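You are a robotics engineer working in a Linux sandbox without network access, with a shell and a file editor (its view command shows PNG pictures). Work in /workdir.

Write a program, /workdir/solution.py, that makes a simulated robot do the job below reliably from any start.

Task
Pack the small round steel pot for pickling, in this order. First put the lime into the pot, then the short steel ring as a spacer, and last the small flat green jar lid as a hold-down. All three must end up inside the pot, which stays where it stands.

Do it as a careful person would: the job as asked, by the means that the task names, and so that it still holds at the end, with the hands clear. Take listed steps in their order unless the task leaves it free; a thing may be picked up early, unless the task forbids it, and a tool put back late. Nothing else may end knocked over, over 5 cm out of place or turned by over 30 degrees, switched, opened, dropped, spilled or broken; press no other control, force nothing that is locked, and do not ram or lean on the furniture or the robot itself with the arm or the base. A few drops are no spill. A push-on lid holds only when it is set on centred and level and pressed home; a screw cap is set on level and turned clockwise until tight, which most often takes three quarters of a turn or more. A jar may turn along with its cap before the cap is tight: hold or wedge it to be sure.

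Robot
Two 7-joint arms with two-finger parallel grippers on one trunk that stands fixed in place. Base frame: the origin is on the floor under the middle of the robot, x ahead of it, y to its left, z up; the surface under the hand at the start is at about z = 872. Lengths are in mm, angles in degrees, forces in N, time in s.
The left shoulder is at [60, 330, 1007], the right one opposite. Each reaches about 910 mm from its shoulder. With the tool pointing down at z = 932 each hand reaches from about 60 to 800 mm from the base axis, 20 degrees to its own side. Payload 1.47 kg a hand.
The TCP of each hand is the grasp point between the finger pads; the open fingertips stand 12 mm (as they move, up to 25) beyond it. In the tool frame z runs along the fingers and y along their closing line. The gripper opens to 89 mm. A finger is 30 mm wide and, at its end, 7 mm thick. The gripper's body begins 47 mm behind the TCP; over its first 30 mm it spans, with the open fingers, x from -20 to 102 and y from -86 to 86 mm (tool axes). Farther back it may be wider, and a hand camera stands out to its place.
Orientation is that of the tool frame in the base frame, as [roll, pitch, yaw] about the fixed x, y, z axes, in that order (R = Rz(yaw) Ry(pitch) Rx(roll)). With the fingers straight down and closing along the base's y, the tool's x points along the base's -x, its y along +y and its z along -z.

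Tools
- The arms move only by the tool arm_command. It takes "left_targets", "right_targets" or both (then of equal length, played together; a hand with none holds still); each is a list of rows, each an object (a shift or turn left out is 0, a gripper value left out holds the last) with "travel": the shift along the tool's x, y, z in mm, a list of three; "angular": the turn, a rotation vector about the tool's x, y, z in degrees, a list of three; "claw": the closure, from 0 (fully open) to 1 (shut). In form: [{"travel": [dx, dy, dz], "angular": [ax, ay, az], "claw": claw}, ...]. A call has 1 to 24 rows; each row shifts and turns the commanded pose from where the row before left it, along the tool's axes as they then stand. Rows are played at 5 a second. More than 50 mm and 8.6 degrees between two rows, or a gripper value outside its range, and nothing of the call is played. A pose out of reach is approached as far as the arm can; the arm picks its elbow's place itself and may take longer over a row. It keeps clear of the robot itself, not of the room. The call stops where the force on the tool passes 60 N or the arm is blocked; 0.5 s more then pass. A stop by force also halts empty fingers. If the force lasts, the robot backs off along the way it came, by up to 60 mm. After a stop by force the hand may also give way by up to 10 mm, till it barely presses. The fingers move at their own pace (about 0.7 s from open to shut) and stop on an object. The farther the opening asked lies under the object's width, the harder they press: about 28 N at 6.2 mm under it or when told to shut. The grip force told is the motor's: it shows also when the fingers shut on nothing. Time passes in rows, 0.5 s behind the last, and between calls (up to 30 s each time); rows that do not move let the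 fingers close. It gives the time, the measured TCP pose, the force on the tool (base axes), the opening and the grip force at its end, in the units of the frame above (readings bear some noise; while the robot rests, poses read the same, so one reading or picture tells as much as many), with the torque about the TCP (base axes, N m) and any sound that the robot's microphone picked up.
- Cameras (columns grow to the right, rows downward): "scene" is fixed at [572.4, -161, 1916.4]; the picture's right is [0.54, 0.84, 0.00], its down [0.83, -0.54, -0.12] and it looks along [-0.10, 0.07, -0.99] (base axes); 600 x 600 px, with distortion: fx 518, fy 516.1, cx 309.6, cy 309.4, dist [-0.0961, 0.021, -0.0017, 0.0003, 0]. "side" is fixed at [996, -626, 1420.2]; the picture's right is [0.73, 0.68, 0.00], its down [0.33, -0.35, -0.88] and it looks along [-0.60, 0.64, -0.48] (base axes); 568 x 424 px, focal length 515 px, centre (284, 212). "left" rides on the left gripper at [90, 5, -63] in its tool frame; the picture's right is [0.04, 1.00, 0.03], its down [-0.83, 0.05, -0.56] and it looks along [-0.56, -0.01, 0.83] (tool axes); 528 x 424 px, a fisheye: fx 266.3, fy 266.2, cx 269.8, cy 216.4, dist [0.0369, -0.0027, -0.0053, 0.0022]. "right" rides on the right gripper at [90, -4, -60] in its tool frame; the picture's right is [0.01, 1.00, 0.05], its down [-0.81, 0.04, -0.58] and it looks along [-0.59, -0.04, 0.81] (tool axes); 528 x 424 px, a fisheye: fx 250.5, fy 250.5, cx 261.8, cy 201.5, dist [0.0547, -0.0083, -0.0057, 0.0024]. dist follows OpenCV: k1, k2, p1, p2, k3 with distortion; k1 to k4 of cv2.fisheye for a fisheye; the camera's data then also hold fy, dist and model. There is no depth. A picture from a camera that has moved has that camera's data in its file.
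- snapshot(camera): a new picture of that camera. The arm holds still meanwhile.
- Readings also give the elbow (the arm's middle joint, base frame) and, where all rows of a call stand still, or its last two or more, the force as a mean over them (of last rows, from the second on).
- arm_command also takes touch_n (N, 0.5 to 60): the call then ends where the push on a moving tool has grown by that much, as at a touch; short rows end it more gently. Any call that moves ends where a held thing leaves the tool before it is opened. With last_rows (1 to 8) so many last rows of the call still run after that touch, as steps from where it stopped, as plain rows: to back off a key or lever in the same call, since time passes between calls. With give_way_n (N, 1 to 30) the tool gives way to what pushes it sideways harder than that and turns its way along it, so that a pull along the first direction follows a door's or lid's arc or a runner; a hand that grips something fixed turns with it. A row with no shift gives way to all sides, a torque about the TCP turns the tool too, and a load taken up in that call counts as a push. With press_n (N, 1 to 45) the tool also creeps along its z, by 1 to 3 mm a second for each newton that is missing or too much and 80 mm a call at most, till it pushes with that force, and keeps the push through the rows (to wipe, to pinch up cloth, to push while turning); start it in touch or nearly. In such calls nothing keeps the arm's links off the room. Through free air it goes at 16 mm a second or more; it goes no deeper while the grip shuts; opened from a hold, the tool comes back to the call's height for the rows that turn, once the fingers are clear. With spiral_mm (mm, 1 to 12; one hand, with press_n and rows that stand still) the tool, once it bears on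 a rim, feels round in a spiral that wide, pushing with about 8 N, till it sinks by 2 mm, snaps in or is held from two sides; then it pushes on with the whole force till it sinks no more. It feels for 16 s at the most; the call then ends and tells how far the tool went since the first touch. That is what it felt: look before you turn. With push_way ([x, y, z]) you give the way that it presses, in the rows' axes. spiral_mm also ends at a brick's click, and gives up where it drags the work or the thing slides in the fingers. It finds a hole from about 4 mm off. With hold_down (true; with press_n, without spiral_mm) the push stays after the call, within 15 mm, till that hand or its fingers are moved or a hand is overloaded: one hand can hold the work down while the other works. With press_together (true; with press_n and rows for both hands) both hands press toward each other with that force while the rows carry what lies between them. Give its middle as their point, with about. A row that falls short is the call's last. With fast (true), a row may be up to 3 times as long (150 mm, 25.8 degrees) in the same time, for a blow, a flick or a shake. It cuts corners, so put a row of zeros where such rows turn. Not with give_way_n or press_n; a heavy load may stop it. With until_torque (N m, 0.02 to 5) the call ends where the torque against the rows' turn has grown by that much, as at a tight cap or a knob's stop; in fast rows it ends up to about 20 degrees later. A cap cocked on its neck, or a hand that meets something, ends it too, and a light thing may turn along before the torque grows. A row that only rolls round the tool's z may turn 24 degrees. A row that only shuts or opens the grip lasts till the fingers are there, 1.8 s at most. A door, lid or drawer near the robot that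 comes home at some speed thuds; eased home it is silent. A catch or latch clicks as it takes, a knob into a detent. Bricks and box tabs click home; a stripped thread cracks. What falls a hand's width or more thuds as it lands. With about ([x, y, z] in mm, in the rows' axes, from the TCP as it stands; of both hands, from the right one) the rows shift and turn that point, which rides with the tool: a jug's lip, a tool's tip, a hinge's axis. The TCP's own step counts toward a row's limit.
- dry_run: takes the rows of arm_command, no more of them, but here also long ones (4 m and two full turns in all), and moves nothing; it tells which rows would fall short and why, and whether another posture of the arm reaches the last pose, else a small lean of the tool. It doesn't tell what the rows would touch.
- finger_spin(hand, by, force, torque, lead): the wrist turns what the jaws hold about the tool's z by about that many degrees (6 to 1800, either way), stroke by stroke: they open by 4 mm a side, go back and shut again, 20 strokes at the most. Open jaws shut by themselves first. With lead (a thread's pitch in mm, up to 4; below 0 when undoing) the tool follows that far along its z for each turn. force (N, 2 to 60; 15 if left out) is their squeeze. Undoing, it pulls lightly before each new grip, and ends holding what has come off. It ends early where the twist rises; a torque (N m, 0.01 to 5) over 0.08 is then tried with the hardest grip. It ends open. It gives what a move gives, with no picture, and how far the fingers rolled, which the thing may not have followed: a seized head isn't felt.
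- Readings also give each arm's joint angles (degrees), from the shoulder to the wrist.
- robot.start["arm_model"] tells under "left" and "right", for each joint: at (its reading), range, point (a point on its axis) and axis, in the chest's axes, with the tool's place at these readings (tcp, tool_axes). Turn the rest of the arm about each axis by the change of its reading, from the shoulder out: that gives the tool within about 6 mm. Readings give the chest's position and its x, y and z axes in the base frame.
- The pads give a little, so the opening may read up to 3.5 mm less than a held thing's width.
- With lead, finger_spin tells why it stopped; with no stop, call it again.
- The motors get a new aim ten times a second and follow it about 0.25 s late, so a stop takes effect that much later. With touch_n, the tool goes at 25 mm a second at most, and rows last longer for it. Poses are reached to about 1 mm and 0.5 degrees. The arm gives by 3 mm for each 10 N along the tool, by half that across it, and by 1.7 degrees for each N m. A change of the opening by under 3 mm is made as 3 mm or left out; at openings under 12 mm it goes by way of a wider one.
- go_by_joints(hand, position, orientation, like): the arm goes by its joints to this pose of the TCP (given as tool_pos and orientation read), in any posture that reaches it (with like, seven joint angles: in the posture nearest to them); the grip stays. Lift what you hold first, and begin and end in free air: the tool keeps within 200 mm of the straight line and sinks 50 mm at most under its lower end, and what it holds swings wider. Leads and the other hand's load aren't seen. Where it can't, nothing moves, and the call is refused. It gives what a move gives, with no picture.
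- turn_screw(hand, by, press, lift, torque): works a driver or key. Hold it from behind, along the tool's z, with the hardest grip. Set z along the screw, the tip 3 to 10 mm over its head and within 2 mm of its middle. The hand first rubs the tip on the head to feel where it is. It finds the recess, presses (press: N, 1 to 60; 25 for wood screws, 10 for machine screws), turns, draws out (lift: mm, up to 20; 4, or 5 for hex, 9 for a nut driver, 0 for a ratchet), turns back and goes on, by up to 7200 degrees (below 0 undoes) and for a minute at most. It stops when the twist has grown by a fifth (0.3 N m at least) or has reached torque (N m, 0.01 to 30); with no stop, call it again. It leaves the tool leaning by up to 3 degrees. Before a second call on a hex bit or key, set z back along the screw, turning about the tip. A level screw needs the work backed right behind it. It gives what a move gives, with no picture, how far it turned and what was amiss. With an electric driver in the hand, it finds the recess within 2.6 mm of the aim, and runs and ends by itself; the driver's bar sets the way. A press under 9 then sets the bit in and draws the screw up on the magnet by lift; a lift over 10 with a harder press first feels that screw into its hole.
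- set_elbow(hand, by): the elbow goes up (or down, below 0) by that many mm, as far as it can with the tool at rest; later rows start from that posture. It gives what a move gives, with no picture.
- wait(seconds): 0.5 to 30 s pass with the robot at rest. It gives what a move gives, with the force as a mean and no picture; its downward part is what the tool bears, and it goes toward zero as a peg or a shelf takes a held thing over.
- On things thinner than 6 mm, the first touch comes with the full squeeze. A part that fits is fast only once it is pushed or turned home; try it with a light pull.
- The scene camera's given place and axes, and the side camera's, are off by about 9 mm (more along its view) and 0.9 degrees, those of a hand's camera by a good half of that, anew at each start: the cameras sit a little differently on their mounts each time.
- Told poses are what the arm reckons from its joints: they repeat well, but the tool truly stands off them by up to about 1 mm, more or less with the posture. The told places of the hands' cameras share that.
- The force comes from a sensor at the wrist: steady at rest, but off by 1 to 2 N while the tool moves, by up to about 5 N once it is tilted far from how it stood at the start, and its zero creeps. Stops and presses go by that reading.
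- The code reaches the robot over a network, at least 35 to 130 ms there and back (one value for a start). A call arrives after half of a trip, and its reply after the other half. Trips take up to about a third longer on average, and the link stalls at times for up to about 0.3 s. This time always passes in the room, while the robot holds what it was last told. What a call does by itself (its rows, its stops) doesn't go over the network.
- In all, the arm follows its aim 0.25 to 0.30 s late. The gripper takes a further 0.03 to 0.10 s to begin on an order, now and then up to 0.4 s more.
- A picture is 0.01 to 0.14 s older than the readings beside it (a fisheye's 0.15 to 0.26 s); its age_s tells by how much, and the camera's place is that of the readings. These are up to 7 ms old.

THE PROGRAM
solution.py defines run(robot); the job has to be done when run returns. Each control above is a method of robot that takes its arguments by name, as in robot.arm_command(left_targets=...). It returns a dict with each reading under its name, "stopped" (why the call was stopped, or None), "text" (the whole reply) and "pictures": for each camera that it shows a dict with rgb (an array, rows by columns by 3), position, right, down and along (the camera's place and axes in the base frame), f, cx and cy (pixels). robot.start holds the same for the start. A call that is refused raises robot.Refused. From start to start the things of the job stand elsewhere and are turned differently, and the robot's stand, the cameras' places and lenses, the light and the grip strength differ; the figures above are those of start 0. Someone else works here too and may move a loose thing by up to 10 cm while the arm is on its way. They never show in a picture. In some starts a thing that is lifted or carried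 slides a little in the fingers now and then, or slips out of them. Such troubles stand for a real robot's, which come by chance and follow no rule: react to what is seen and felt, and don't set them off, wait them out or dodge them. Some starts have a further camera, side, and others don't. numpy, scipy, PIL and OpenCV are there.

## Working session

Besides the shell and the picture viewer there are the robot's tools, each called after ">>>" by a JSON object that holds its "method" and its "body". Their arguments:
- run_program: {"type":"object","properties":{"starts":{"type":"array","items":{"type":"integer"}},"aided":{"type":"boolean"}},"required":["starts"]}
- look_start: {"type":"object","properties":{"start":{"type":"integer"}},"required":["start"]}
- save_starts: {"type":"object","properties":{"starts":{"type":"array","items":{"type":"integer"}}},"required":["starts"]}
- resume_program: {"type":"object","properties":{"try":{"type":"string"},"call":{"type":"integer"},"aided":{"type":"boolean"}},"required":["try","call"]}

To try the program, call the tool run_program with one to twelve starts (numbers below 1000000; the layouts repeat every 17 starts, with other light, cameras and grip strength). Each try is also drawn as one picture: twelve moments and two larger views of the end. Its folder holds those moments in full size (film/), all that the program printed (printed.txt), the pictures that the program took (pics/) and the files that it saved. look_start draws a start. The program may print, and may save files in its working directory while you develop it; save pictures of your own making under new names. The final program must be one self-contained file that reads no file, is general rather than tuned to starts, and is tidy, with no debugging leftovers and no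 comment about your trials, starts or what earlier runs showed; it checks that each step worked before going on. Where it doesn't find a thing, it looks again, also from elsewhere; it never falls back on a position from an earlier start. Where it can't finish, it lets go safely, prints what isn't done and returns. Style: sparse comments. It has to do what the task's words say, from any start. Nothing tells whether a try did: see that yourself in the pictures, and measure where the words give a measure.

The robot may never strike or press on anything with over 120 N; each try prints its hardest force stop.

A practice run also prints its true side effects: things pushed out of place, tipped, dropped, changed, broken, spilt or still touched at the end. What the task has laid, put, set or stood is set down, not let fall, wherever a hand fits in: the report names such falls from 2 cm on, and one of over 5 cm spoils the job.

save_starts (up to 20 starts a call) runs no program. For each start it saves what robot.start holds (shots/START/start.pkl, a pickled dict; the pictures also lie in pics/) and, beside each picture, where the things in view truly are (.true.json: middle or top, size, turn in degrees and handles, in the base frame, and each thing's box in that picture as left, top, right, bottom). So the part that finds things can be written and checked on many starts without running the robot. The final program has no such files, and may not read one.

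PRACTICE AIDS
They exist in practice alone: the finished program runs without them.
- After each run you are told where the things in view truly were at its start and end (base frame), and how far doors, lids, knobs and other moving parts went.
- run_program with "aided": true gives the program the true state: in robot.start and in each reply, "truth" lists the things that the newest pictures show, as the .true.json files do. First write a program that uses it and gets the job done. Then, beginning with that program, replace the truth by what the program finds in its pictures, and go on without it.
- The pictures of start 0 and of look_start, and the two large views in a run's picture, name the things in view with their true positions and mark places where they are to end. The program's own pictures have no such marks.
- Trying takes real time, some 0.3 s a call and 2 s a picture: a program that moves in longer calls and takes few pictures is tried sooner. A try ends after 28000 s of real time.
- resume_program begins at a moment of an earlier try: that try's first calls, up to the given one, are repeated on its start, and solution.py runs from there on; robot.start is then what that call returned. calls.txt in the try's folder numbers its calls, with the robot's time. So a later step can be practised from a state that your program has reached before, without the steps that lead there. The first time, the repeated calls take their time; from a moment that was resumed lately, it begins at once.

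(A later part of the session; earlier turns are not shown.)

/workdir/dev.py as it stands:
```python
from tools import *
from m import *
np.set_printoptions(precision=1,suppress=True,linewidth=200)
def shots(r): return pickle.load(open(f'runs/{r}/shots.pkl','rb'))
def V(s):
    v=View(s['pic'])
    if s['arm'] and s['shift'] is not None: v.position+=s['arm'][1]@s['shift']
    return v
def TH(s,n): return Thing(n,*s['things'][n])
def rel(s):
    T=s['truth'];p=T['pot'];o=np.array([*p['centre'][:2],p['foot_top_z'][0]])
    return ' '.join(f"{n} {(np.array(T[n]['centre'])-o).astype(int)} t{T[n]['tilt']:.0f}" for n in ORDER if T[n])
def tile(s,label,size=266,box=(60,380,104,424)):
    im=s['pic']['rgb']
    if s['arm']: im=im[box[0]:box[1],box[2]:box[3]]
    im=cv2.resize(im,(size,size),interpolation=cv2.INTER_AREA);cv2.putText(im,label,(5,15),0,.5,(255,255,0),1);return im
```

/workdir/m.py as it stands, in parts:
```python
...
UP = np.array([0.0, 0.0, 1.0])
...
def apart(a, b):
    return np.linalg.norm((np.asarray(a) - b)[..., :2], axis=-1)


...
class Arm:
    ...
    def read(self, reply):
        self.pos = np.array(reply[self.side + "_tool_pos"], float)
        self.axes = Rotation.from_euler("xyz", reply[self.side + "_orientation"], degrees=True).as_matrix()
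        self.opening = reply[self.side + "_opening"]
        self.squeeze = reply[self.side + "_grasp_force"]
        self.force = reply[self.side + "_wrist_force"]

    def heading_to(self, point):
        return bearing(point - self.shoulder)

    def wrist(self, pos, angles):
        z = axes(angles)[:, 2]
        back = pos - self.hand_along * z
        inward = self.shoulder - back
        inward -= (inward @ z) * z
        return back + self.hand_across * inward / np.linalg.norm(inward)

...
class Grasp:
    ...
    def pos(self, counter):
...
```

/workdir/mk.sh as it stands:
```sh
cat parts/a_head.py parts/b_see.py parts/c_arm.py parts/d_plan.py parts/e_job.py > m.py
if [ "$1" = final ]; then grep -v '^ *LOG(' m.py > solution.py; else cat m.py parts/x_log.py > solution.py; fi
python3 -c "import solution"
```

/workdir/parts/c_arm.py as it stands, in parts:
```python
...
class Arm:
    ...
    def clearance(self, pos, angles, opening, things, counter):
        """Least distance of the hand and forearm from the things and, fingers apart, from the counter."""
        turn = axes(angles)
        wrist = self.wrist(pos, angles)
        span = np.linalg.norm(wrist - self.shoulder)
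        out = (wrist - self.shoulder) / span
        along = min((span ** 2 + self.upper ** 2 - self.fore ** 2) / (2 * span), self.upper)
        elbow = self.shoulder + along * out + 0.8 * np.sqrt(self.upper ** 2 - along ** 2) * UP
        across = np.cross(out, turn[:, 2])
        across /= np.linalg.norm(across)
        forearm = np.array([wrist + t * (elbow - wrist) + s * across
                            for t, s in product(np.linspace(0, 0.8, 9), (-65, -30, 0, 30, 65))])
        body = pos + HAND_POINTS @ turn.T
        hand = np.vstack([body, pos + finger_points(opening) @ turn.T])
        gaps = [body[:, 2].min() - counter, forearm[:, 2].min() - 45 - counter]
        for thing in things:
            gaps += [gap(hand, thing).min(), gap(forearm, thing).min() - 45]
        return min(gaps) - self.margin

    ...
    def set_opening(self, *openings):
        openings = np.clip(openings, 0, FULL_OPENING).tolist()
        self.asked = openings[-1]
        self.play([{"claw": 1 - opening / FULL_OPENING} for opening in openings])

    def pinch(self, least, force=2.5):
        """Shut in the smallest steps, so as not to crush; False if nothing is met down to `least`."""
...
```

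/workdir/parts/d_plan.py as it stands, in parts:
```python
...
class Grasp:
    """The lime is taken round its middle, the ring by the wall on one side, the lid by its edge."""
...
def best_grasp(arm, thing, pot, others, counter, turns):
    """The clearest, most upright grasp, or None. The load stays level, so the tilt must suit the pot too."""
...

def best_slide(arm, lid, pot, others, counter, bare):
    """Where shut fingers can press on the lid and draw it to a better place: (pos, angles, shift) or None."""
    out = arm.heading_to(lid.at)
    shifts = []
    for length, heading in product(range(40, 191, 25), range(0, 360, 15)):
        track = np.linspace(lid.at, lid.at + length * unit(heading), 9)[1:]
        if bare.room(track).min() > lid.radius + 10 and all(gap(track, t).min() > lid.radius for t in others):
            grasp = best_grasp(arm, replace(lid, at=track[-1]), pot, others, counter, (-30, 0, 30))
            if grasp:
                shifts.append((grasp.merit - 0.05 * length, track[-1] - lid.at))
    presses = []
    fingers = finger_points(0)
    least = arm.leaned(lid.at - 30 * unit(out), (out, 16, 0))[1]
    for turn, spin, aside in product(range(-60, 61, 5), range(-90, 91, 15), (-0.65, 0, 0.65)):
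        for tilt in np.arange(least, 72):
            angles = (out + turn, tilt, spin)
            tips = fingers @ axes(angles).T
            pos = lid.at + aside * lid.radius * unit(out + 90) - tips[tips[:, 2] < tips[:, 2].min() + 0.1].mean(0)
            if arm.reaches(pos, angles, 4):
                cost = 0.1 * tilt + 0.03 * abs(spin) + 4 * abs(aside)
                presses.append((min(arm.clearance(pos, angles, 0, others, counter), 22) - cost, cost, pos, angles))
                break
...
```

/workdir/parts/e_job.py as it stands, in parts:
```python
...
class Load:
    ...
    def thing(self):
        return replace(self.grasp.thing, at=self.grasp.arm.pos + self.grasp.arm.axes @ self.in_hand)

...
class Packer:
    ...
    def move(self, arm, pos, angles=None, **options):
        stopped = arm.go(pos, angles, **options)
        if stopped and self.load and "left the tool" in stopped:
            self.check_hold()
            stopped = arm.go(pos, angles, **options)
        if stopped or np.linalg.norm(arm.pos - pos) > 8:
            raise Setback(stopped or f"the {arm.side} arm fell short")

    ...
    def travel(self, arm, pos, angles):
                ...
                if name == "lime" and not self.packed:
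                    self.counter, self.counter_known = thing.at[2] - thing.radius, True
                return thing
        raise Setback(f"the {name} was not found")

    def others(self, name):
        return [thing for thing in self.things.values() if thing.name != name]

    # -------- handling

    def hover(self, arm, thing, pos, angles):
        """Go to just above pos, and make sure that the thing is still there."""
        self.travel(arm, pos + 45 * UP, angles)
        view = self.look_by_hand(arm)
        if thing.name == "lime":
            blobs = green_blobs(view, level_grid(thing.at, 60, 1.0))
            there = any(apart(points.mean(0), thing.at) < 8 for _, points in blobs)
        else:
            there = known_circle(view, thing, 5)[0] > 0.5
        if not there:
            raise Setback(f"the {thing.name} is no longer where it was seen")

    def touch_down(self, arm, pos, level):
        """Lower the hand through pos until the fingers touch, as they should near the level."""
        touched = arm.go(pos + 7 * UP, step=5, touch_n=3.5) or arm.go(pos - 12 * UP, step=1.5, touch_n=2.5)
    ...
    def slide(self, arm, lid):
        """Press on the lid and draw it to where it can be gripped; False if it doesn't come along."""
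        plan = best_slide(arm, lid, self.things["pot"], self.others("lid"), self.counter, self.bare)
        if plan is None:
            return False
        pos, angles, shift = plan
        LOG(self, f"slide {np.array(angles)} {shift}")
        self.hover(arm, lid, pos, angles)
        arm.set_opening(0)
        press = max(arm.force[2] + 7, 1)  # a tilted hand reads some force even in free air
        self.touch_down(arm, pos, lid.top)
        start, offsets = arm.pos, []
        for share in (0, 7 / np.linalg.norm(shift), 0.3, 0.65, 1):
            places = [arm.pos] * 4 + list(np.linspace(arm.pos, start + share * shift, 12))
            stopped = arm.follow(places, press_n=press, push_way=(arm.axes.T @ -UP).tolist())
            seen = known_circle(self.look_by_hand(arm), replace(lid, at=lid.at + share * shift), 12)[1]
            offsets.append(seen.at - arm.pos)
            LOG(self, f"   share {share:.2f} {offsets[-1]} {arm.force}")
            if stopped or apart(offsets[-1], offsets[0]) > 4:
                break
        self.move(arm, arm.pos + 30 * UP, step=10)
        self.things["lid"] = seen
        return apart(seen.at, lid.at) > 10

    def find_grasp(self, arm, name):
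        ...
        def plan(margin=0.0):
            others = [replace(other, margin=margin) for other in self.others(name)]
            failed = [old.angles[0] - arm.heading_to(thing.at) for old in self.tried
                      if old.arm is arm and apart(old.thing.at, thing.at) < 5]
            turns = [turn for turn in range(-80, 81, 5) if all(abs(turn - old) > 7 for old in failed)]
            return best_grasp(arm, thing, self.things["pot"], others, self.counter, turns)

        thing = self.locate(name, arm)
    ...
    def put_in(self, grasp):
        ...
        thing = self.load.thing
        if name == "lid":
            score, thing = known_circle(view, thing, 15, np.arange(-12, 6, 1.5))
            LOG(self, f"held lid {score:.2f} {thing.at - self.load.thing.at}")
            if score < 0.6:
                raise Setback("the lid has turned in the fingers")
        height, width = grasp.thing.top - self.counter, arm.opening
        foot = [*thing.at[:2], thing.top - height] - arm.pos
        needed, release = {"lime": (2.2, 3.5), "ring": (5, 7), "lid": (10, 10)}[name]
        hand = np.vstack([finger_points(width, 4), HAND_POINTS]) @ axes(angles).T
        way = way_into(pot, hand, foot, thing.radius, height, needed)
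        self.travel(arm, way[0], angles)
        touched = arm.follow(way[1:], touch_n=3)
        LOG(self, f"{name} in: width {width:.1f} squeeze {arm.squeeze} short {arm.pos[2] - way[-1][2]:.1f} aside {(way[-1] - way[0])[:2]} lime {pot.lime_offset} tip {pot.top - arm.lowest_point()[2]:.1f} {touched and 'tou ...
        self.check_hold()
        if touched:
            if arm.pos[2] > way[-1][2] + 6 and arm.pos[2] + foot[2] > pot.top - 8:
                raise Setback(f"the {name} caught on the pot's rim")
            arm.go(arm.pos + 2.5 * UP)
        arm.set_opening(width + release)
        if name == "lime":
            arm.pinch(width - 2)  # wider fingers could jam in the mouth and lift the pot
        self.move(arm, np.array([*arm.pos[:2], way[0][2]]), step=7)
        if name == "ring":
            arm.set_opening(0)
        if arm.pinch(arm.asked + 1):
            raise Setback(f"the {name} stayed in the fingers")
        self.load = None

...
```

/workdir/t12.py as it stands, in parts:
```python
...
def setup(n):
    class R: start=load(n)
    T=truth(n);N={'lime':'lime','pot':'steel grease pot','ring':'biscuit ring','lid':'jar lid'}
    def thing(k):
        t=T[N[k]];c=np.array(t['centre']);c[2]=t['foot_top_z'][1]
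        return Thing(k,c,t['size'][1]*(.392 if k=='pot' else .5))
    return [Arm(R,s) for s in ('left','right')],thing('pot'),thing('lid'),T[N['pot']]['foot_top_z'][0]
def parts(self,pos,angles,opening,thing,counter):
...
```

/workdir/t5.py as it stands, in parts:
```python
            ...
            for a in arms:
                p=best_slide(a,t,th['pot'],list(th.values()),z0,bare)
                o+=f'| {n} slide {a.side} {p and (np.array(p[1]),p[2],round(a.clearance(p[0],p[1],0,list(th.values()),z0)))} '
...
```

View /workdir/v/a.png

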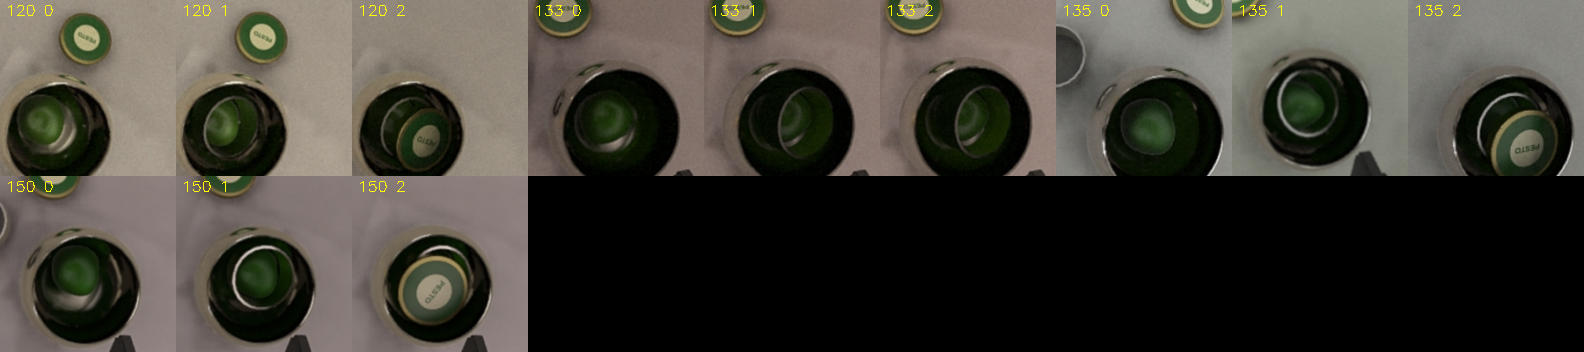

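```bash
cd /workdir && cat > t17.py <<'E'
import glob,re,sys
for r in sorted(glob.glob(f'runs/{sys.argv[1]}*/arm.txt')):
    try: log=open(r.replace('arm','log')).read()
    except: continue
    L=[l.split(']')[-1].split()[:2] for l in open(r)];L=[(float(a),float(b)) for a,b in L]
    ms=re.findall(r'lime in: width (\S+).* tip (\S+)',log);k=0
    for i in range(1,len(L)-3):
        if k<len(ms) and 35<L[i-1][0]<60 and L[i-1][1]>4 and L[i][1]<1.5 and L[i][0]-L[i-1][0]<8:
            print(r[5:-8],ms[k],round(L[i][0]-L[i-1][0],1),L[i:i+3]);k+=1
E
python3 t17.py 0; sed -n 62,74p runs/028_start135/arm.txt | cut -c1-130
```

```text
018_start111 ('50.4', '30.9') 1.6 [(52.0, 0.0), (50.4, 0.0), (47.5, 0.1)]
020_start111 ('52.0', '24.7') 2.7 [(54.7, 0.1), (52.7, 0.1), (50.0, 0.0)]
020_start113 ('44.5', '7.3') 1.6 [(46.4, 0.2), (44.5, 3.8), (44.5, 3.9)]
020_start116 ('50.8', '31.4') 0.8 [(51.6, 0.1), (51.6, 0.1), (48.4, 0.1)]
020_start117 ('44.9', '9.0') 2.4 [(47.3, 0.1), (45.1, 0.1), (42.5, 0.1)]
020_start118 ('49.6', '34.1') 3.1 [(52.7, 0.0), (50.0, 0.0), (46.9, 0.1)]
020_start119 ('44.4', '8.7') 3.1 [(47.5, 0.0), (44.9, 0.0), (41.5, 0.0)]
022_start107 ('47.7', '7.5') 3.1 [(50.8, 0.0), (47.7, 0.1), (45.0, 0.1)]
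022_start108 ('46.0', '8.1') 3.9 [(49.9, 0.4), (46.0, 0.0), (42.9, 0.0)]
022_start110 ('47.5', '9.3') 3.4 [(50.9, 0.0), (48.0, 0.1), (44.9, 0.0)]
022_start111 ('50.0', '30.1') 2.7 [(52.7, 0.0), (50.8, 0.1), (47.5, 0.0)]
022_start113 ('43.2', '7.0') 3.6 [(46.8, 0.0), (43.9, 0.0), (40.9, 0.0)]
022_start116 ('50.8', '23.8') 3.2 [(54.0, 0.2), (50.8, 0.0), (47.6, 0.0)]
022_start118 ('49.0', '35.6') 3.4 [(52.4, 0.0), (49.3, 0.0), (46.2, 0.1)]
022_start119 ('43.9', '7.2') 3.4 [(47.3, 0.0), (44.4, 0.0), (41.3, 0.0)]
027_start1 ('46.4', '7.7') 3.2 [(49.6, 0.1), (46.8, 0.0), (43.6, 0.0)]
027_start103 ('45.6', '8.7') 2.8 [(48.4, 0.1), (45.6, 0.0), (42.5, 0.1)]
027_start118 ('50.0', '34.0') 3.4 [(53.0, 0.0), (50.0, 0.1), (47.3, 0.1)]
027_start16 ('49.7', '23.9') 3.2 [(52.9, 0.0), (49.7, 0.1), (46.7, 0.1)]
028_start120 ('46.8', '8.6') 3.1 [(49.9, 0.0), (46.8, 0.1), (43.9, 0.1)]
028_start133 ('52.8', '21.7') 0.8 [(53.6, 0.1), (53.6, 0.0), (52.8, 10.8)]
028_start133 ('52.8', '17.2') 2.8 [(55.6, 0.1), (53.6, 0.1), (50.4, 0.2)]
028_start135 ('49.7', '34.7') 2.3 [(52.0, 0.0), (50.1, 0.1), (47.2, 0.0)]
028_start150 ('51.3', '30.8') 0.8 [(52.1, 0.1), (52.1, 0.0), (48.6, 0.1)]
148 l [ 725   20 1128] e [ 271  274 1209] [  7  38  34  51 -22  66   5] 88.8 0.0 
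152 l [ 299  420 1336] e [  31  318 1302] [-21 -16   0  65   0 130   9] 88.8 0.1 
158 r [ 721  -82 1129] e [ 240 -296 1242] [  3  28  25  64 -12  61   2] 88.4 0.1 
160 r [ 684   -4 1128] e [ 232 -272 1242] [ 11  28  24  65 -16  61  11] 88.4 0.2 
165 r [ 836 -130 1152] e [ 285 -309 1201] [  0  40  25  55 -16  39   0] 88.4 0.1 
167 r [ 788    3 1151] e [ 270 -254 1203] [ 15  38  18  55 -23  40  16] 88.4 0.0 
174 r [ 883  -47 1117] e [ 343 -295 1088] [ -2  68  59  34  -6  29 -66] 88.4 0.0 
178 r [ 883  -46 1039] e [ 348 -295 1072] [ -1  71  53  35  -8  32 -62] 88.4 0.0 
179 r [ 883  -46 1039] e [ 348 -295 1072] [ -1  71  53  35  -8  32 -62] 0.0 21.6 
182 r [ 883  -47 1000] e [ 350 -306 1068] [ -3  71  53  41  -8  27 -63] 0.0 22.3 
184 r [ 885  -48 1003] e [ 350 -306 1068] [ -3  72  54  40  -8  27 -65] 0.0 21.7 row 10 (right hand): the arm was blocked (forearm
187 r [ 885  -48 1117] e [ 345 -295 1087] [ -2  69  59  33  -4  29 -67] 0.0 21.8 
190 r [ 299 -420 1336] e [  31 -317 1302] [-22 -16   0  66   0 130   8] 0.0 21.7 
```

```bash
cd /workdir && grep -n -i "block" runs/*/calls.txt runs/*/printed.txt runs/*/arm.txt | cut -c1-330 | head -20; sed -n 120,124p runs/028_start135/calls.txt | cut -c1-200; cat fk.py; cat > t18.py <<'E'
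from t12 import *
arms,pot,lid,c=setup(16);arm=arms[1]
S=shots('028_start135');s=S[31];print(s['tag'],s['things'],s['counter'],c,pot)
print(parts(arm,np.array([883,-47,993.]),(49.6,60,15),0,TH(s,'pot'),s['counter']),arm.wrist(np.array([883,-47,993.]),(49.6,60,15)))
print(parts(arm,np.array([890,-64,994.]),(39.6,54,15),0,TH(s,'pot'),s['counter']),arm.wrist(np.array([890,-64,994.]),(39.6,54,15)))
print(arm.hand_along,arm.hand_across,arm.upper,arm.fore)
E
python3 t18.py
```

```text
runs/017_start111/printed.txt:2:Setback: stopped in row 19 (right hand): the arm was blocked (forearm on something outside); the commanded pose is now the measured one
runs/017_start111/printed.txt:3:Setback: stopped in row 9 (right hand): the arm was blocked (forearm on something outside); the commanded pose is now the measured one
runs/017_start111/printed.txt:4:Setback: stopped in row 5 (right hand): the arm was blocked (forearm on something outside); the commanded pose is now the measured one
runs/017_start111/printed.txt:5:Setback: stopped in row 9 (right hand): the arm was blocked (forearm on something outside); the commanded pose is now the measured one
runs/017_start111/printed.txt:6:Setback: stopped in row 12 (right hand): the arm was blocked (forearm on something outside); the commanded pose is now the measured one
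runs/017_start111/printed.txt:7:Setback: stopped in row 4 (right hand): the arm was blocked; the commanded pose is now the measured one
runs/017_start111/printed.txt:8:Setback: stopped in row 9 (right hand): the arm was blocked (forearm on something outside); the commanded pose is now the measured one
runs/018_start111/printed.txt:2:Setback: stopped in row 18 (right hand): the arm was blocked (forearm on something outside); the commanded pose is now the measured one
runs/018_start111/printed.txt:3:Setback: stopped in row 10 (right hand): the arm was blocked (forearm on something outside); the commanded pose is now the measured one
runs/018_start111/printed.txt:4:Setback: stopped in row 9 (right hand): the arm was blocked (forearm on something outside); the commanded pose is now the measured one
runs/018_start111/printed.txt:5:Setback: stopped in row 12 (right hand): the arm was blocked (forearm on something outside); the commanded pose is now the measured one
runs/018_start111/printed.txt:6:Setback: stopped in row 8 (right hand): the arm was blocked (forearm on something outside); the commanded pose is now the measured one
runs/018_start111/printed.txt:7:Setback: stopped in row 4 (right hand): the arm was blocked; the commanded pose is now the measured one
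runs/018_start111/arm.txt:68:175 r [ 932 -253 1061] e [ 349 -326 1076] [ 171  -71 -115   27  -74   41   17] 84.8 0.1 row 18 (right hand): the arm was blocked (forearm on something outsid
runs/018_start111/arm.txt:78:204 r [ 927 -238 1122] e [ 345 -326 1092] [170 -71 -98  28 -90  44  19] 84.8 0.1 row 10 (right hand): the arm was blocked (forearm on something outsid
runs/018_start111/arm.txt:88:232 r [ 926 -241 1122] e [ 345 -328 1093] [170 -71 -98  28 -90  44  18] 84.8 0.0 row 9 (right hand): the arm was blocked (forearm on something outside
runs/018_start111/arm.txt:98:261 r [ 927 -241 1113] e [ 345 -335 1092] [ 168  -71 -101   31  -88   43   20] 84.8 0.1 row 12 (right hand): the arm was blocked (forearm on something outsid
runs/018_start111/arm.txt:108:289 r [ 926 -240 1132] e [ 344 -332 1093] [168 -71 -95  30 -92  43  19] 84.8 0.1 row 8 (right hand): the arm was blocked (forearm on something outside
runs/018_start111/arm.txt:117:314 r [ 933 -246 1128] e [ 345 -318 1087] [172 -72 -99  24 -90  41  18] 84.8 0.1 row 4 (right hand): the arm was blocked; the commanded pose is now th
runs/028_start135/arm.txt:72:184 r [ 885  -48 1003] e [ 350 -306 1068] [ -3  72  54  40  -8  27 -65] 0.0 21.7 row 10 (right hand): the arm was blocked (forearm on something outsid
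120 222.6 s arm_command
121 226.4 s arm_command
122 226.5 s snapshot
123 230.3 s arm_command
124 230.4 s snapshot
from dev import *
def mkfk(s,side):
    m=s['arm_model'][side];at=np.array(m['at']);P=np.array(m['point']);A=np.array(m['axis']);A/=np.linalg.norm(A,axis=1,keepdims=True)
    def fk(q):
        R=np.eye(3);t=np.zeros(3);pts=[];ax=[]
        for p,a,d in zip(P,A,np.array(q)-at):
            pts.append(R@p+t);ax.append(R@a)
            r=Rotation.from_rotvec(a*d,degrees=True).as_matrix()
            t=t+R@(p-r@p);R=R@r
        c=np.array(s['chest position'])
        return R@np.array(m['tcp'])+t+c,R@np.array(m['tool_axes']).T,np.array(pts)+c,np.array(ax)
    return fk
def ik(fk,pos,R,q0):
    def f(q):
        p,r,_,_=fk(q);return np.r_[p-pos,Rotation.from_matrix(r.T@R).as_rotvec(degrees=True)*3,0.01*(q-q0)]
    return least_squares(f,np.array(q0,float)).x
if __name__=='__main__':
    s=load(111)
    for side,sg,froms in (('right',-1,[[49,41,-50,53,37,62,-11],[24,34,-2,55,-1,54,4],[75,-32,-27,91,-16,116,-136],[-48,-1,16,66,0,114,148]]),('left',1,[[30,26,14,29,-7,124,-141],[30,34,0,55,0,54,4]])):
        fk=mkfk(s,side)
        for h in (1230,1350):
            q=ik(fk,np.array([300,420*sg,h]),axes((30*sg,0,0)),[-20,-20,0,70,0,125,10]);print(side,q)
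        for q0 in froms:
            print('  ',*[fk(np.array(q0)+(q-q0)*t)[0].astype(int) for t in np.linspace(0,1,6)])
    for i in range(0,17):
        T=truth(i);print(i,{k:(np.array(v['centre']).astype(int).tolist()) for k,v in T.items() if 'tap' in k or 'fauc' in k or 'soap' in k}, T['lime']['foot_top_z'])
2 hover {'pot': (array([ 729.4,  -31.6, 1048. ]), np.float64(43.8057435134923)), 'lid': (array([890.1, -35.3, 967.5]), np.float64(33.6734573100277))} 956.5039239018739 956.0 Thing(name='pot', at=array([ 732.,  -30., 1048.]), radius=43.904, outline=None, lime_offset=None, margin=0.0)
(array([20.3, 27.6, 20.7, 22.9, 63. ]), array([ -2.4, -52. , -80. ])) [ 684.1 -190.  1074.7]
(array([31.7, 49.3, 26.4, 28.8, 54.3]), array([-24., -52., -80.])) [ 680.2 -181.2 1088.6]
246.82715000000002 76.01136772139742 297.67522570748145 351.1532429011585
```

```bash
cd /workdir && python3 t5.py "range(17)" > v/before.txt; python3 - <<'E'
p='parts/c_arm.py';s=open(p).read()
s=s.replace("""        forearm = np.array([wrist + t * (elbow - wrist) + s * across
                            for t, s in product(np.linspace(0, 0.8, 9), (-65, -30, 0, 30, 65))])
""","""        forearm = np.array([wrist + t * (elbow - wrist) + s * across
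                            for t in np.linspace(0, 1, 11) for s in np.linspace(-65 - 60 * t, 65 - 20 * t, 6)])
""")
open(p,'w').write(s)
p='parts/e_job.py';s=open(p).read()
s=s.replace("""        self.hover(arm, lid, pos, angles)
        arm.set_opening(0)
""","""        arm.set_opening(0)
        self.travel(arm, pos + 25 * UP, angles)
""")
s=s.replace("""        arm.set_opening(width + release)
        if name == "lime":
            arm.pinch(width - 2)  # wider fingers could jam in the mouth and lift the pot
""","""        arm.set_opening(width + release)
        # The mouth may keep the fingers from opening; closing them again shows it, and frees them from the pot.
        while name == "lime" and arm.pinch(width - 2) and arm.pos[2] < way[0][2] - 12:
            self.move(arm, arm.pos + 6 * UP)
            arm.set_opening(width + release)
""")
s=s.replace('"lime": (2.2, 3.5)','"lime": (2.6, 3.5)')
open(p,'w').write(s)
E
sh mk.sh; python3 t5.py "range(17)" > v/after.txt; sed 's/[0-9.]*s //g' v/before.txt > v/b; sed 's/[0-9.]*s //g' v/after.txt > v/c; diff v/b v/c; grep -c . v/c; grep "^14" v/c; sed -n 22,34p runs/020_start113/arm.txt | cut -c1-100; cat runs/020_start113/log.txt runs/020_start113/printed.txt
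```

```text
3c3
< 2 | lime left 0 22 c51 | ring left 0 0 c45 | lid left -20 54 c18 
---
> 2 | lime left 0 22 c51 | ring left 0 0 c45 | lid left -20 54 c17 
8c8
< 7 | lime right 0 0 c87 | ring right 0 0 c88 | lid right 10 54 c18 
---
> 7 | lime right 0 0 c87 | ring right 0 0 c88 | lid right 10 54 c19 
15c15
< 14 | lime right 0 26 c70 | ring right 0 30 c28 | lid slide left None | lid slide right (array([-28.,  58., -15.]), array([-117.,  117.,    0.]), 8) 
---
> 14 | lime right 0 26 c70 | ring right 0 30 c28 | lid slide left None | lid slide right (array([-33.,  64., -15.]), array([-117.,  117.,    0.]), 11) 
17c17
< 16 | lime right 0 22 c74 | ring left 0 28 c42 | lid slide left (array([-39.,  64., -15.]), array([-36., 135.,   0.]), 11) | lid slide right (array([45., 56.,  0.]), array([ -83., -143.,    0.]), 25) 
---
> 16 | lime right 0 22 c74 | ring left 0 28 c42 | lid slide left (array([-39.,  64., -15.]), array([-36., 135.,   0.]), 11) | lid slide right (array([40., 54., 30.]), array([ -83., -143.,    0.]), 21) 
17
14 | lime right 0 26 c70 | ring right 0 30 c28 | lid slide left None | lid slide right (array([-33.,  64., -15.]), array([-117.,  117.,    0.]), 11) 
58 r [556  46 936] e [ 285 -283 1196] [  0  44  56  76 -36  77 -60] 44.5 3.9 
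60 r [ 556   45 1006] e [ 273 -270 1205] [  4  42  56  66 -34  87 -63] 44.5 4.2 
64 r [ 533  -85 1005] e [ 179 -320 1279] [-14  15  47  96 -12  73   8] 44.5 4.0 
66 r [ 578  -64 1006] e [ 234 -315 1247] [ -7  28  46  81 -20  79  12] 44.5 4.2 
68 r [578 -63 986] e [ 234 -317 1247] [ -8  28  46  85 -20  75  12] 44.5 3.6 
73 r [578 -63 952] e [ 237 -318 1245] [ -8  29  45  89 -21  70  13] 44.5 3.6 row 21 (right hand): th
74 r [578 -64 954] e [ 239 -318 1245] [ -8  29  45  88 -21  71  13] 44.5 4.0 
74 r [578 -64 954] e [ 239 -317 1244] [ -8  29  45  88 -21  71  13] 48.1 0.0 
76 r [578 -64 954] e [ 239 -317 1244] [ -8  29  45  88 -21  71  13] 45.2 0.0 
77 r [578 -64 954] e [ 239 -317 1244] [ -8  29  45  88 -21  71  13] 41.9 0.1 
79 r [578 -63 986] e [ 234 -315 1247] [ -7  28  45  84 -20  75  12] 41.9 0.2 
80 r [ 578  -63 1006] e [ 230 -314 1251] [ -7  27  45  82 -19  77  12] 41.9 0.0 
82 r [ 578  -63 1006] e [ 230 -314 1251] [ -7  27  45  82 -19  77  12] 88.7 0.1 
9 lime right turn 80 tilt 0 merit 16
10 grip 44.8 20.4
12 lime in: width 44.5 squeeze 3.6 short 2.3 aside [-1.  0.] lime [-27. -39.] tip 7.3 touch
20 ring left turn 0 tilt 0 merit 28
21 grip 7.9 27.7
23 ring in: width 7.9 squeeze 27.7 short 18.7 aside [-3. -8.] lime [ -2. -11.] tip 21.3 touch
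26 changed 0.51
31 lid right turn 0 tilt 38 merit 6
32 touch -1.6
32 grip 58.9 17.0
34 held lid 0.98 [2.  1.  4.5]
34 lid in: width 58.9 squeeze 17.2 short 0.1 aside [0. 0.] lime [ -3. -19.] tip 0.2 None
37 changed 0.41
```

```bash
cd /workdir && for r in 021 023 024 025; do echo "== $r"; awk '/^def run/{n=NR} {a[NR]=$0} END{for(i=n;i<=NR;i++)print a[i]}' runs/${r}_start116/solution.py | cut -c1-220 | head -26; cut -c1-200 runs/${r}_start116/printed.txt | head -24; done
```

```text
== 021
def run(robot):
    np.set_printoptions(precision=1, suppress=True)
    arm=Arm(robot,'right')
    def show(r): 
        arm.read(r);print(round(r['t'],1),arm.pos,round(arm.lowest_point()[2],1),r['right_wrist_force'],(r['stopped'] or '')[:30])
    show(robot.start)
    show(robot.wait(seconds=0.5))
    def rows(v,n): return [{'travel':(arm.axes.T@np.array(v,float)).tolist()}]*n
    show(robot.arm_command(right_targets=rows([0,0,-1.5],12),touch_n=2.5))
    show(robot.wait(seconds=0.5))
    for i in range(6):
        r=robot.arm_command(right_targets=rows([-5,5,0],1 if i<4 else 6),press_n=3,push_way=(arm.axes.T@-UP).tolist());show(r)
        if i==0: print(r['text'])
    r=robot.snapshot(camera='right');print([t['centre'] for t in r['truth'] if t['name']=='jar lid'])
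163.6 [ 915.4 -269.3 1022.9] 999.0 [1.6, -1.3, 2.2] 
164.7 [ 915.2 -269.1 1022.7] 998.8 [2.0, -1.0, 2.4] 
166.9 [ 915.5 -268.8 1015.9] 992.0 [1.8, -0.7, 3.1] stopped in row 8 (right hand):
168.0 [ 915.5 -268.8 1015.9] 992.0 [1.7, -0.7, 2.7] 
168.8 [ 910.5 -264.8 1016. ] 992.1 [1.9, -1.5, 2.6] 
t: 168.8
left_tool_pos: [300.2, 419.6, 1328.2]
left_orientation: [179.8, 0.1, 29.9]
left_wrist_force: [-0.3, 0.3, 0.3]
left_torque: [-0.06, -0.03, 0.0]
left_opening: 88.8
left_grasp_force: 0.1
left_joint angles: [-19.8, -17.8, -0.5, 69.5, 0.0, 128.4, 9.6]
left_elbow: [22.0, 317.0, 1301.8]
right_tool_pos: [910.5, -264.8, 1016.0]
right_orientation: [-179.7, -64.9, -33.5]
right_wrist_force: [1.9, -1.5, 2.6]
right_torque: [0.26, 0.4, -0.01]
right_opening: 0.0
right_grasp_force: 22.7
right_joint angles: [22.3, 61.7, -28.3, 44.6, -38.3, 36.0, 75.4]
right_elbow: [328.1, -247.0, 1104.9]
right joints allow a turn about the tool's z of: [110.0, -250.0]
chest position: [0.1, -0.2, 1006.9]
== 023
def run(robot):
    np.set_printoptions(precision=1, suppress=True)
    arm=Arm(robot,'right')
    def show(r,look=True): 
        arm.read(r)
        lid=[t['centre'] for t in robot.snapshot(camera='right')['truth'] if t['name']=='jar lid'] if look else ''
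        print(round(r['t'],1),arm.pos,arm.lowest_point(),r['right_wrist_force'],(r['stopped'] or '')[:20],lid)
    show(robot.wait(seconds=0.5),0)
    def rows(v,n): return [{'travel':(arm.axes.T@np.array(v,float)).tolist()}]*n
    show(robot.arm_command(right_targets=rows([0,0,-1.5],12),touch_n=2.5),0)
    k=dict(press_n=8.4,push_way=(arm.axes.T@-UP).tolist())
    show(robot.arm_command(right_targets=rows([0,0,0],6),**k))
    for i in range(3):
        show(robot.arm_command(right_targets=rows([0,0,0],4)+rows([-1,1,0],3),**k))
    show(robot.arm_command(right_targets=rows([0,0,0],4)+rows([-5,5,0],10),**k))
164.7 [ 915.2 -269.1 1022.7] [ 924.6 -283.5  998.8] [2.0, -1.0, 2.4]  
166.9 [ 915.5 -268.8 1015.9] [ 924.9 -283.2  992. ] [1.8, -0.7, 3.1] stopped in row 8 (ri 
168.7 [ 915.4 -268.7 1015.7] [ 925.  -283.2  991.9] [1.1, -1.5, 7.7]  [[931.0, -300.0, 989.0]]
170.8 [ 912.8 -266.6 1015.7] [ 922.4 -281.   991.9] [3.6, -2.3, 8.3]  [[931.0, -300.0, 989.0]]
172.9 [ 909.8 -264.  1015.6] [ 919.4 -278.5  991.8] [3.1, -2.5, 9.2]  [[931.0, -300.0, 989.0]]
175.0 [ 906.7 -260.3 1016.1] [ 916.2 -274.8  992.3] [1.5, -2.4, 7.7]  [[930.0, -300.0, 991.0]]
178.5 [ 856.8 -210.9 1004.4] [ 866.4 -225.4  980.6] [3.6, -1.9, 7.3]  [[933.0, -306.0, 989.0]]
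== 024
def run(robot):
    np.set_printoptions(precision=1, suppress=True)
    arm=Arm(robot,'right');arm.angles=np.array([-33,64.,0])
    def lid(): return np.array([t['centre'] for t in robot.snapshot(camera='right')['truth'] if t['name']=='jar lid'][0])
    def show(r): 
        arm.read(r);print(round(r['t'],1),arm.pos+arm.axes@corner,arm.lowest_point(),np.array(r['right_wrist_force'])-f0,(r['stopped'] or '')[:20],lid())
    def rows(v,n): return [{'travel':(arm.axes.T@np.array(v,float)).tolist()}]*n
    L=lid()
    arm.go(arm.pos+25*UP);op=22;arm.set_opening(op)
    for spin in (15,-15):
        an=(-33,61,spin)
        if axes(an)[2,1]>0: break
    corner=np.array([-15,op/2,tip_reach(op)])
    pos=np.array([*(L+19*unit(57))[:2],992])-axes(an)@corner
    print(an,arm.leaned(pos,an))
    arm.go(pos+25*UP,an);arm.go(pos+8*UP,an,step=5,touch_n=3)
    f0=np.array(robot.wait(seconds=.5)['right_wrist_force'])
    show(robot.arm_command(right_targets=rows([0,0,-1.5],12),touch_n=2.5))
    k=dict(press_n=f0[2]+6,push_way=(arm.axes.T@-UP).tolist())
    show(robot.arm_command(right_targets=rows([0,0,0],6),**k))
    for i in range(3):
        show(robot.arm_command(right_targets=rows([0,0,0],4)+rows([-1,1,0],3),**k))
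    show(robot.arm_command(right_targets=rows([0,0,0],4)+rows([-5,5,0],10),**k))
(-33, 61, 15) [-33.   78.5  15. ]
171.4 [ 945.8 -287.8 1006.2] [ 959.9 -263.7  998.7] [-0.3 -0.1  0.3] stopped in row 3 (ri [ 931. -300.  989.]
173.3 [ 946.5 -286.9 1005.4] [ 960.5 -262.6  998. ] [-2.1 -0.7  5.2]  [ 931. -300.  989.]
175.4 [ 943.9 -286.4 1005.4] [ 957.9 -262.1  998. ] [ 2.4 -2.3  6.9]  [ 931. -300.  989.]
177.5 [ 940.9 -283.3 1005.7] [ 955.  -259.   998.3] [ 3.1 -2.4  6.6]  [ 931. -300.  989.]
179.6 [ 937.4 -279.8 1005.8] [ 951.5 -255.5  998.4] [ 2.8 -2.   5.8]  [ 931. -300.  989.]
183.2 [ 888.4 -230.4 1005.7] [ 902.4 -206.1  998.3] [ 0.7 -2.4  7.3]  [ 931. -300.  989.]
== 025
def run(robot):
    np.set_printoptions(precision=1, suppress=True)
    arm=Arm(robot,'right');arm.angles=np.array([-33,64.,0])
    def lid(): return np.array([t['centre'] for t in robot.snapshot(camera='right')['truth'] if t['name']=='jar lid'][0])
    def show(r): 
        arm.read(r);print(round(r['t'],1),arm.pos+arm.axes@corner,arm.lowest_point(),np.array(r['right_wrist_force'])-f0,(r['stopped'] or '')[:20],lid())
    def rows(v,n): return [{'travel':(arm.axes.T@np.array(v,float)).tolist()}]*n
    L=lid()
    arm.go(arm.pos+25*UP);op=22;arm.set_opening(op)
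    for spin in (15,-15):
        an=(-28,61,spin)
        if axes(an)[2,1]>0: break
    corner=np.array([-15,op/2,tip_reach(op)])
    pos=np.array([*(L+21*unit(100))[:2],992])-axes(an)@corner
    print(an,arm.leaned(pos,an))
    arm.go(pos+25*UP,an);arm.go(pos+8*UP,an,step=5,touch_n=3)
    f0=np.array(robot.wait(seconds=.5)['right_wrist_force'])
    show(robot.arm_command(right_targets=rows([0,0,-1.5],12),touch_n=2.5))
    k=dict(press_n=f0[2]+6,push_way=(arm.axes.T@-UP).tolist())
    show(robot.arm_command(right_targets=rows([0,0,0],6),**k))
    for i in range(3):
        show(robot.arm_command(right_targets=rows([0,0,0],4)+rows([-1,1,0],3),**k))
    show(robot.arm_command(right_targets=rows([0,0,0],4)+rows([-5,5,0],10),**k))
(-28, 61, 15) [-28.  61.  15.]
172.5 [ 927.6 -279.2  991.5] [ 937.6 -252.8  985. ] [-0.1  0.3  0.9] stopped in row 9 (ri [ 931. -300.  989.]
174.4 [ 927.6 -278.9  991.1] [ 937.7 -252.3  984.6] [-0.5  0.   5.1]  [ 931. -300.  989.]
176.5 [ 924.7 -276.9  991.1] [ 934.9 -250.3  984.5] [-0.3 -0.9  6. ]  [ 930. -300.  989.]
178.6 [ 922.1 -273.9  991.3] [ 932.3 -247.3  984.7] [ 1.4 -1.6  5.2]  [ 930. -300.  989.]
180.7 [ 918.9 -270.7  991.2] [ 929.  -244.1  984.6] [ 0.6 -1.1  6.1]  [ 930. -300.  990.]
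184.2 [ 869.9 -222.1  986.7] [ 880.  -195.9  980.4] [ 2.7 -1.1  5. ]  [ 915. -269. 1018.]
```

```bash
cd /workdir && python3 - <<'E'
p='parts/d_plan.py';s=open(p).read()
s=s.replace("def best_slide(arm, lid, pot, others, counter, bare):","def best_slide(arm, lid, pot, others, counter, turns, bare):")
s=s.replace("product(range(-60, 61, 5), range(-90, 91, 15), (-0.65, 0, 0.65))","product(turns, range(-60, 61, 15), (-0.65, 0, 0.65))")
open(p,'w').write(s)
p='parts/e_job.py';s=open(p).read()
s=s.replace("""        plan = best_slide(arm, lid, self.things["pot"], self.others("lid"), self.counter, self.bare)
        if plan is None:
            return False
        pos, angles, shift = plan
""","""        turns = self.untried_turns(arm, lid, 3)
        plan = best_slide(arm, lid, self.things["pot"], self.others("lid"), self.counter, turns, self.bare)
        if plan is None:
            return False
        pos, angles, shift = plan
        self.tried.append(Grasp(arm, lid, angles, 0))
""")
s=s.replace("""            failed = [old.angles[0] - arm.heading_to(thing.at) for old in self.tried
                      if old.arm is arm and apart(old.thing.at, thing.at) < 5]
            turns = [turn for turn in range(-80, 81, 5) if all(abs(turn - old) > 7 for old in failed)]
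            return best_grasp(arm, thing, self.things["pot"], others, self.counter, turns)
""","""            return best_grasp(arm, thing, self.things["pot"], others, self.counter, self.untried_turns(arm, thing, 7))
""")
s=s.replace("""    # -------- handling

""","""    # -------- handling

    def untried_turns(self, arm, thing, unlike):
        \"\"\"Headings from the shoulder's line, less those that have failed with the thing in this place.\"\"\"
        failed = [old.angles[0] - arm.heading_to(thing.at) for old in self.tried
                  if old.arm is arm and apart(old.thing.at, thing.at) < 5]
        return [turn for turn in range(-80, 81, 5) if all(abs(turn - old) > unlike for old in failed)]

""")
open(p,'w').write(s)
E
sh mk.sh; sed -i 's/z0,bare)/z0,range(-80,81,5),bare)/' t5.py; python3 t5.py "(1,14,16)"; cat t15.py; python3 t15.py
```

```text
1 | lime right 0 4 c70 0.2s | ring right 0 4 c84 0.4s | lid slide left (array([-61.,  60.,  45.]), array([-36., 135.,   0.]), 13) | lid slide right (array([ 61.,  32., -45.]), array([ -36., -135.,    0.]), 24) 6.5s 
14 | lime right 0 26 c70 0.1s | ring right 0 30 c28 0.2s | lid slide left None | lid slide right (array([-33.,  64., -15.]), array([-117.,  117.,    0.]), 11) 5.3s 
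16 | lime right 0 22 c74 0.2s | ring left 0 28 c42 0.3s | lid slide left (array([-39.,  64., -15.]), array([-36., 135.,   0.]), 11) | lid slide right (array([40., 54., 30.]), array([ -83., -143.,    0.]), 21) 5.6s 
from t12 import *
import time
for n in (14,1,16):
    arms,pot,lid,c=setup(n)
    for m in (0,-7,-15,-20):
        t=time.time();g=best_grasp(arms[1],lid,pot,[replace(pot,margin=m)],c)
        print(n,m,round(time.time()-t,1),g and (np.array(g.angles),parts(arms[1],g.pos(c),g.angles,g.opening,pot,c)))Traceback (most recent call last):
  File "/workdir/t15.py", line 6, in <module>
    t=time.time();g=best_grasp(arms[1],lid,pot,[replace(pot,margin=m)],c)
                    ~~~~~~~~~~^^^^^^^^^^^^^^^^^^^^^^^^^^^^^^^^^^^^^^^^^^^
TypeError: best_grasp() missing 1 required positional argument: 'turns'
```

>>> {"method": "run_program", "body": {"starts": [133,137,152,167,184,116]}}

```text
start 133: the program ran to its end; ended at 238 s after 139 calls; force stops 0; side effects: none; picture: runs/029_start133/film.png
truly, at the start (base frame, mm): lime middle [695.0, -489.0, 1006.0], turned 137.0 degrees; steel grease pot middle [798.0, -335.0, 1031.0], turned 16.0 degrees; biscuit ring middle [859.0, -221.0, 1000.0], turned -172.0 degrees; jar lid middle [931.0, -300.0, 989.0], turned 90.0 degrees; dishwasher program dial middle [422.0, -94.0, 864.0], turned to 0.0 degrees (shut 0.0, open 240.0)
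truly, at the end (base frame, mm): lime middle [806.0, -328.0, 1010.0], turned 160.0 degrees; steel grease pot middle [798.0, -335.0, 1031.0], turned 16.0 degrees; biscuit ring middle [799.0, -340.0, 1029.0], turned -171.0 degrees; jar lid middle [790.0, -355.0, 1043.0], turned 111.0 degrees; soap pump middle [644.0, 324.0, 1159.0], slid to -0.0 (shut 0.0, open 17.0); waffle maker plug middle [569.0, 573.0, 1074.0], turned 85.0 degrees; hand soap dispenser middle [632.0, 322.0, 1056.0], turned 119.0 degrees
truly, parts that move: dishwasher program dial turns from 0 (shut) to 240 (open) degrees: 0 at the start, 0 to 0 on the way, 0 at the end; soap pump slides from 0 (shut) to 17 (open) mm: -0 at the start, -0 to -0 on the way, -0 at the end; disposal button slides from 0 (shut) to 5 (open) mm: -0 at the start, -0 to -0 on the way, -0 at the end; dishwasher start button slides from 0 (shut) to 2 (open) mm: -0 at the start, -0 to -0 on the way, -0 at the end

start 137: the program ran to its end; ended at 305 s after 168 calls; force stops 0; side effects: none; picture: runs/029_start137/film.png
truly, at the start (base frame, mm): lime middle [466.0, -15.0, 892.0], turned 166.0 degrees; steel grease pot middle [711.0, -115.0, 914.0], turned 161.0 degrees; biscuit ring middle [422.0, 127.0, 887.0], turned -173.0 degrees; jar lid middle [819.0, -118.0, 877.0], turned 90.0 degrees; soap pump middle [551.0, 383.0, 1030.0], slid to -0.0 (shut 0.0, open 15.0)
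truly, at the end (base frame, mm): lime middle [705.0, -107.0, 896.0], turned 158.0 degrees; steel grease pot middle [710.0, -115.0, 914.0], turned 161.0 degrees; biscuit ring middle [719.0, -124.0, 908.0], turned 180.0 degrees; jar lid middle [726.0, -134.0, 924.0], turned 90.0 degrees; soap pump middle [551.0, 383.0, 1030.0], slid to -0.0 (shut 0.0, open 15.0); hand soap dispenser middle [547.0, 393.0, 937.0], turned 43.0 degrees; waffle maker plug middle [516.0, 672.0, 954.0], turned 84.0 degrees
truly, parts that move: soap pump slides from 0 (shut) to 15 (open) mm: -0 at the start, -0 to -0 on the way, -0 at the end; dishwasher program dial turns from 0 (shut) to 240 (open) degrees: 0 at the start, 0 to 0 on the way, 0 at the end; disposal button slides from 0 (shut) to 5 (open) mm: -0 at the start, -0 to -0 on the way, -0 at the end; salad spinner crank turns from 0 (shut) to 360 (open) degrees: -0 at the start, -0 to -0 on the way, -0 at the end; salad spinner basket turns from 0 (shut) to 360 (open) degrees: -0 at the start, -0 to -0 on the way, -0 at the end
Setback: there is no room to grip the lid

start 152: the program ran to its end; ended at 259 s after 147 calls; force stops 0; side effects: none; picture: runs/029_start152/film.png
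truly, at the start (base frame, mm): lime middle [524.0, -227.0, 978.0], turned -158.0 degrees; steel grease pot middle [732.0, -30.0, 1002.0], turned 88.0 degrees; biscuit ring middle [759.0, 83.0, 972.0], turned 113.0 degrees; jar lid middle [890.0, -34.0, 962.0], turned 89.0 degrees; dishwasher program dial middle [373.0, 134.0, 838.0], turned to 0.0 degrees (shut 0.0, open 240.0); soap pump middle [547.0, 491.0, 1129.0], slid to -0.0 (shut 0.0, open 17.0)
truly, at the end (base frame, mm): lime middle [729.0, -38.0, 982.0], turned -164.0 degrees; steel grease pot middle [732.0, -30.0, 1002.0], turned 88.0 degrees; biscuit ring middle [726.0, -42.0, 1000.0], turned 96.0 degrees; jar lid middle [727.0, -39.0, 1023.0], turned 103.0 degrees; soap pump middle [547.0, 491.0, 1129.0], slid to -0.0 (shut 0.0, open 17.0); hand soap dispenser middle [536.0, 496.0, 1027.0], turned 84.0 degrees
truly, parts that move: dishwasher program dial turns from 0 (shut) to 240 (open) degrees: 0 at the start, 0 to 0 on the way, 0 at the end; soap pump slides from 0 (shut) to 17 (open) mm: -0 at the start, -0 to -0 on the way, -0 at the end; disposal button slides from 0 (shut) to 5 (open) mm: -0 at the start, -0 to -0 on the way, -0 at the end

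start 167: the program ran to its end; ended at 249 s after 142 calls; force stops 0; side effects: none; picture: runs/029_start167/film.png
truly, at the start (base frame, mm): lime middle [692.0, -486.0, 1006.0], turned 138.0 degrees; steel grease pot middle [798.0, -335.0, 1031.0], turned 16.0 degrees; biscuit ring middle [859.0, -221.0, 1000.0], turned -172.0 degrees; jar lid middle [931.0, -300.0, 989.0], turned 90.0 degrees; dishwasher program dial middle [422.0, -94.0, 864.0], turned to 0.0 degrees (shut 0.0, open 240.0)
truly, at the end (base frame, mm): lime middle [791.0, -340.0, 1010.0], turned 133.0 degrees; steel grease pot middle [797.0, -334.0, 1031.0], turned 15.0 degrees; biscuit ring middle [782.0, -346.0, 1033.0], turned 155.0 degrees; jar lid middle [780.0, -341.0, 1056.0], turned 113.0 degrees; soap pump middle [644.0, 324.0, 1159.0], slid to -0.0 (shut 0.0, open 17.0); waffle maker plug middle [569.0, 573.0, 1074.0], turned 85.0 degrees; hand soap dispenser middle [632.0, 322.0, 1056.0], turned 119.0 degrees
truly, parts that move: dishwasher program dial turns from 0 (shut) to 240 (open) degrees: 0 at the start, 0 to 0 on the way, 0 at the end; soap pump slides from 0 (shut) to 17 (open) mm: -0 at the start, -0 to -0 on the way, -0 at the end; disposal button slides from 0 (shut) to 5 (open) mm: -0 at the start, -0 to -0 on the way, -0 at the end; dishwasher start button slides from 0 (shut) to 2 (open) mm: -0 at the start, -0 to -0 on the way, -0 at the end

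start 184: the program ran to its end; ended at 251 s after 138 calls; force stops 0; side effects: none; picture: runs/029_start184/film.png
truly, at the start (base frame, mm): lime middle [693.0, -484.0, 1006.0], turned 137.0 degrees; steel grease pot middle [798.0, -335.0, 1031.0], turned 16.0 degrees; biscuit ring middle [859.0, -221.0, 1000.0], turned -172.0 degrees; jar lid middle [931.0, -300.0, 989.0], turned 90.0 degrees; dishwasher power button middle [436.0, -33.0, 858.0], slid to -0.0 (shut 0.0, open 2.0); dishwasher program dial middle [422.0, -94.0, 864.0], turned to 0.0 degrees (shut 0.0, open 240.0)
truly, at the end (base frame, mm): lime middle [791.0, -317.0, 1010.0], turned 147.0 degrees; steel grease pot middle [796.0, -333.0, 1031.0], turned 17.0 degrees; biscuit ring middle [789.0, -321.0, 1028.0], turned -103.0 degrees; jar lid middle [790.0, -350.0, 1045.0], turned 120.0 degrees; soap pump middle [644.0, 324.0, 1159.0], slid to -0.0 (shut 0.0, open 17.0); waffle maker plug middle [569.0, 573.0, 1074.0], turned 85.0 degrees; hand soap dispenser middle [632.0, 322.0, 1056.0], turned 119.0 degrees
truly, parts that move: dishwasher power button slides from 0 (shut) to 2 (open) mm: -0 at the start, -0 to -0 on the way, -0 at the end; dishwasher program dial turns from 0 (shut) to 240 (open) degrees: 0 at the start, 0 to 0 on the way, 0 at the end; soap pump slides from 0 (shut) to 17 (open) mm: -0 at the start, -0 to -0 on the way, -0 at the end; disposal button slides from 0 (shut) to 5 (open) mm: -0 at the start, -0 to -0 on the way, -0 at the end

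start 116: the program ran to its end; ended at 365 s after 185 calls; force stops 0; side effects: none; picture: runs/029_start116/film.png
truly, at the start (base frame, mm): lime middle [692.0, -486.0, 1006.0], turned 138.0 degrees; steel grease pot middle [798.0, -335.0, 1031.0], turned 16.0 degrees; biscuit ring middle [859.0, -221.0, 1000.0], turned -172.0 degrees; jar lid middle [931.0, -300.0, 989.0], turned 90.0 degrees; dishwasher program dial middle [422.0, -94.0, 864.0], turned to 0.0 degrees (shut 0.0, open 240.0)
truly, at the end (base frame, mm): lime middle [809.0, -336.0, 1010.0], turned 157.0 degrees; steel grease pot middle [796.0, -332.0, 1031.0], turned 15.0 degrees; biscuit ring middle [806.0, -341.0, 1029.0], turned -152.0 degrees; jar lid middle [931.0, -300.0, 989.0], turned 90.0 degrees; soap pump middle [644.0, 324.0, 1159.0], slid to -0.0 (shut 0.0, open 17.0); waffle maker plug middle [569.0, 573.0, 1074.0], turned 85.0 degrees; hand soap dispenser middle [632.0, 322.0, 1056.0], turned 119.0 degrees
truly, parts that move: dishwasher program dial turns from 0 (shut) to 240 (open) degrees: 0 at the start, 0 to 0 on the way, 0 at the end; soap pump slides from 0 (shut) to 17 (open) mm: -0 at the start, -0 to -0 on the way, -0 at the end; disposal button slides from 0 (shut) to 5 (open) mm: -0 at the start, -0 to -0 on the way, -0 at the end; dishwasher start button slides from 0 (shut) to 2 (open) mm: -0 at the start, -0 to -0 on the way, -0 at the end
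Setback: there is no room to grip the lid
Setback: there is no room to grip the lid
Setback: there is no room to grip the lid
Setback: there is no room to grip the lid
Setback: there is no room to grip the lid
Setback: there is no room to grip the lid
Not in the pot: lid
```

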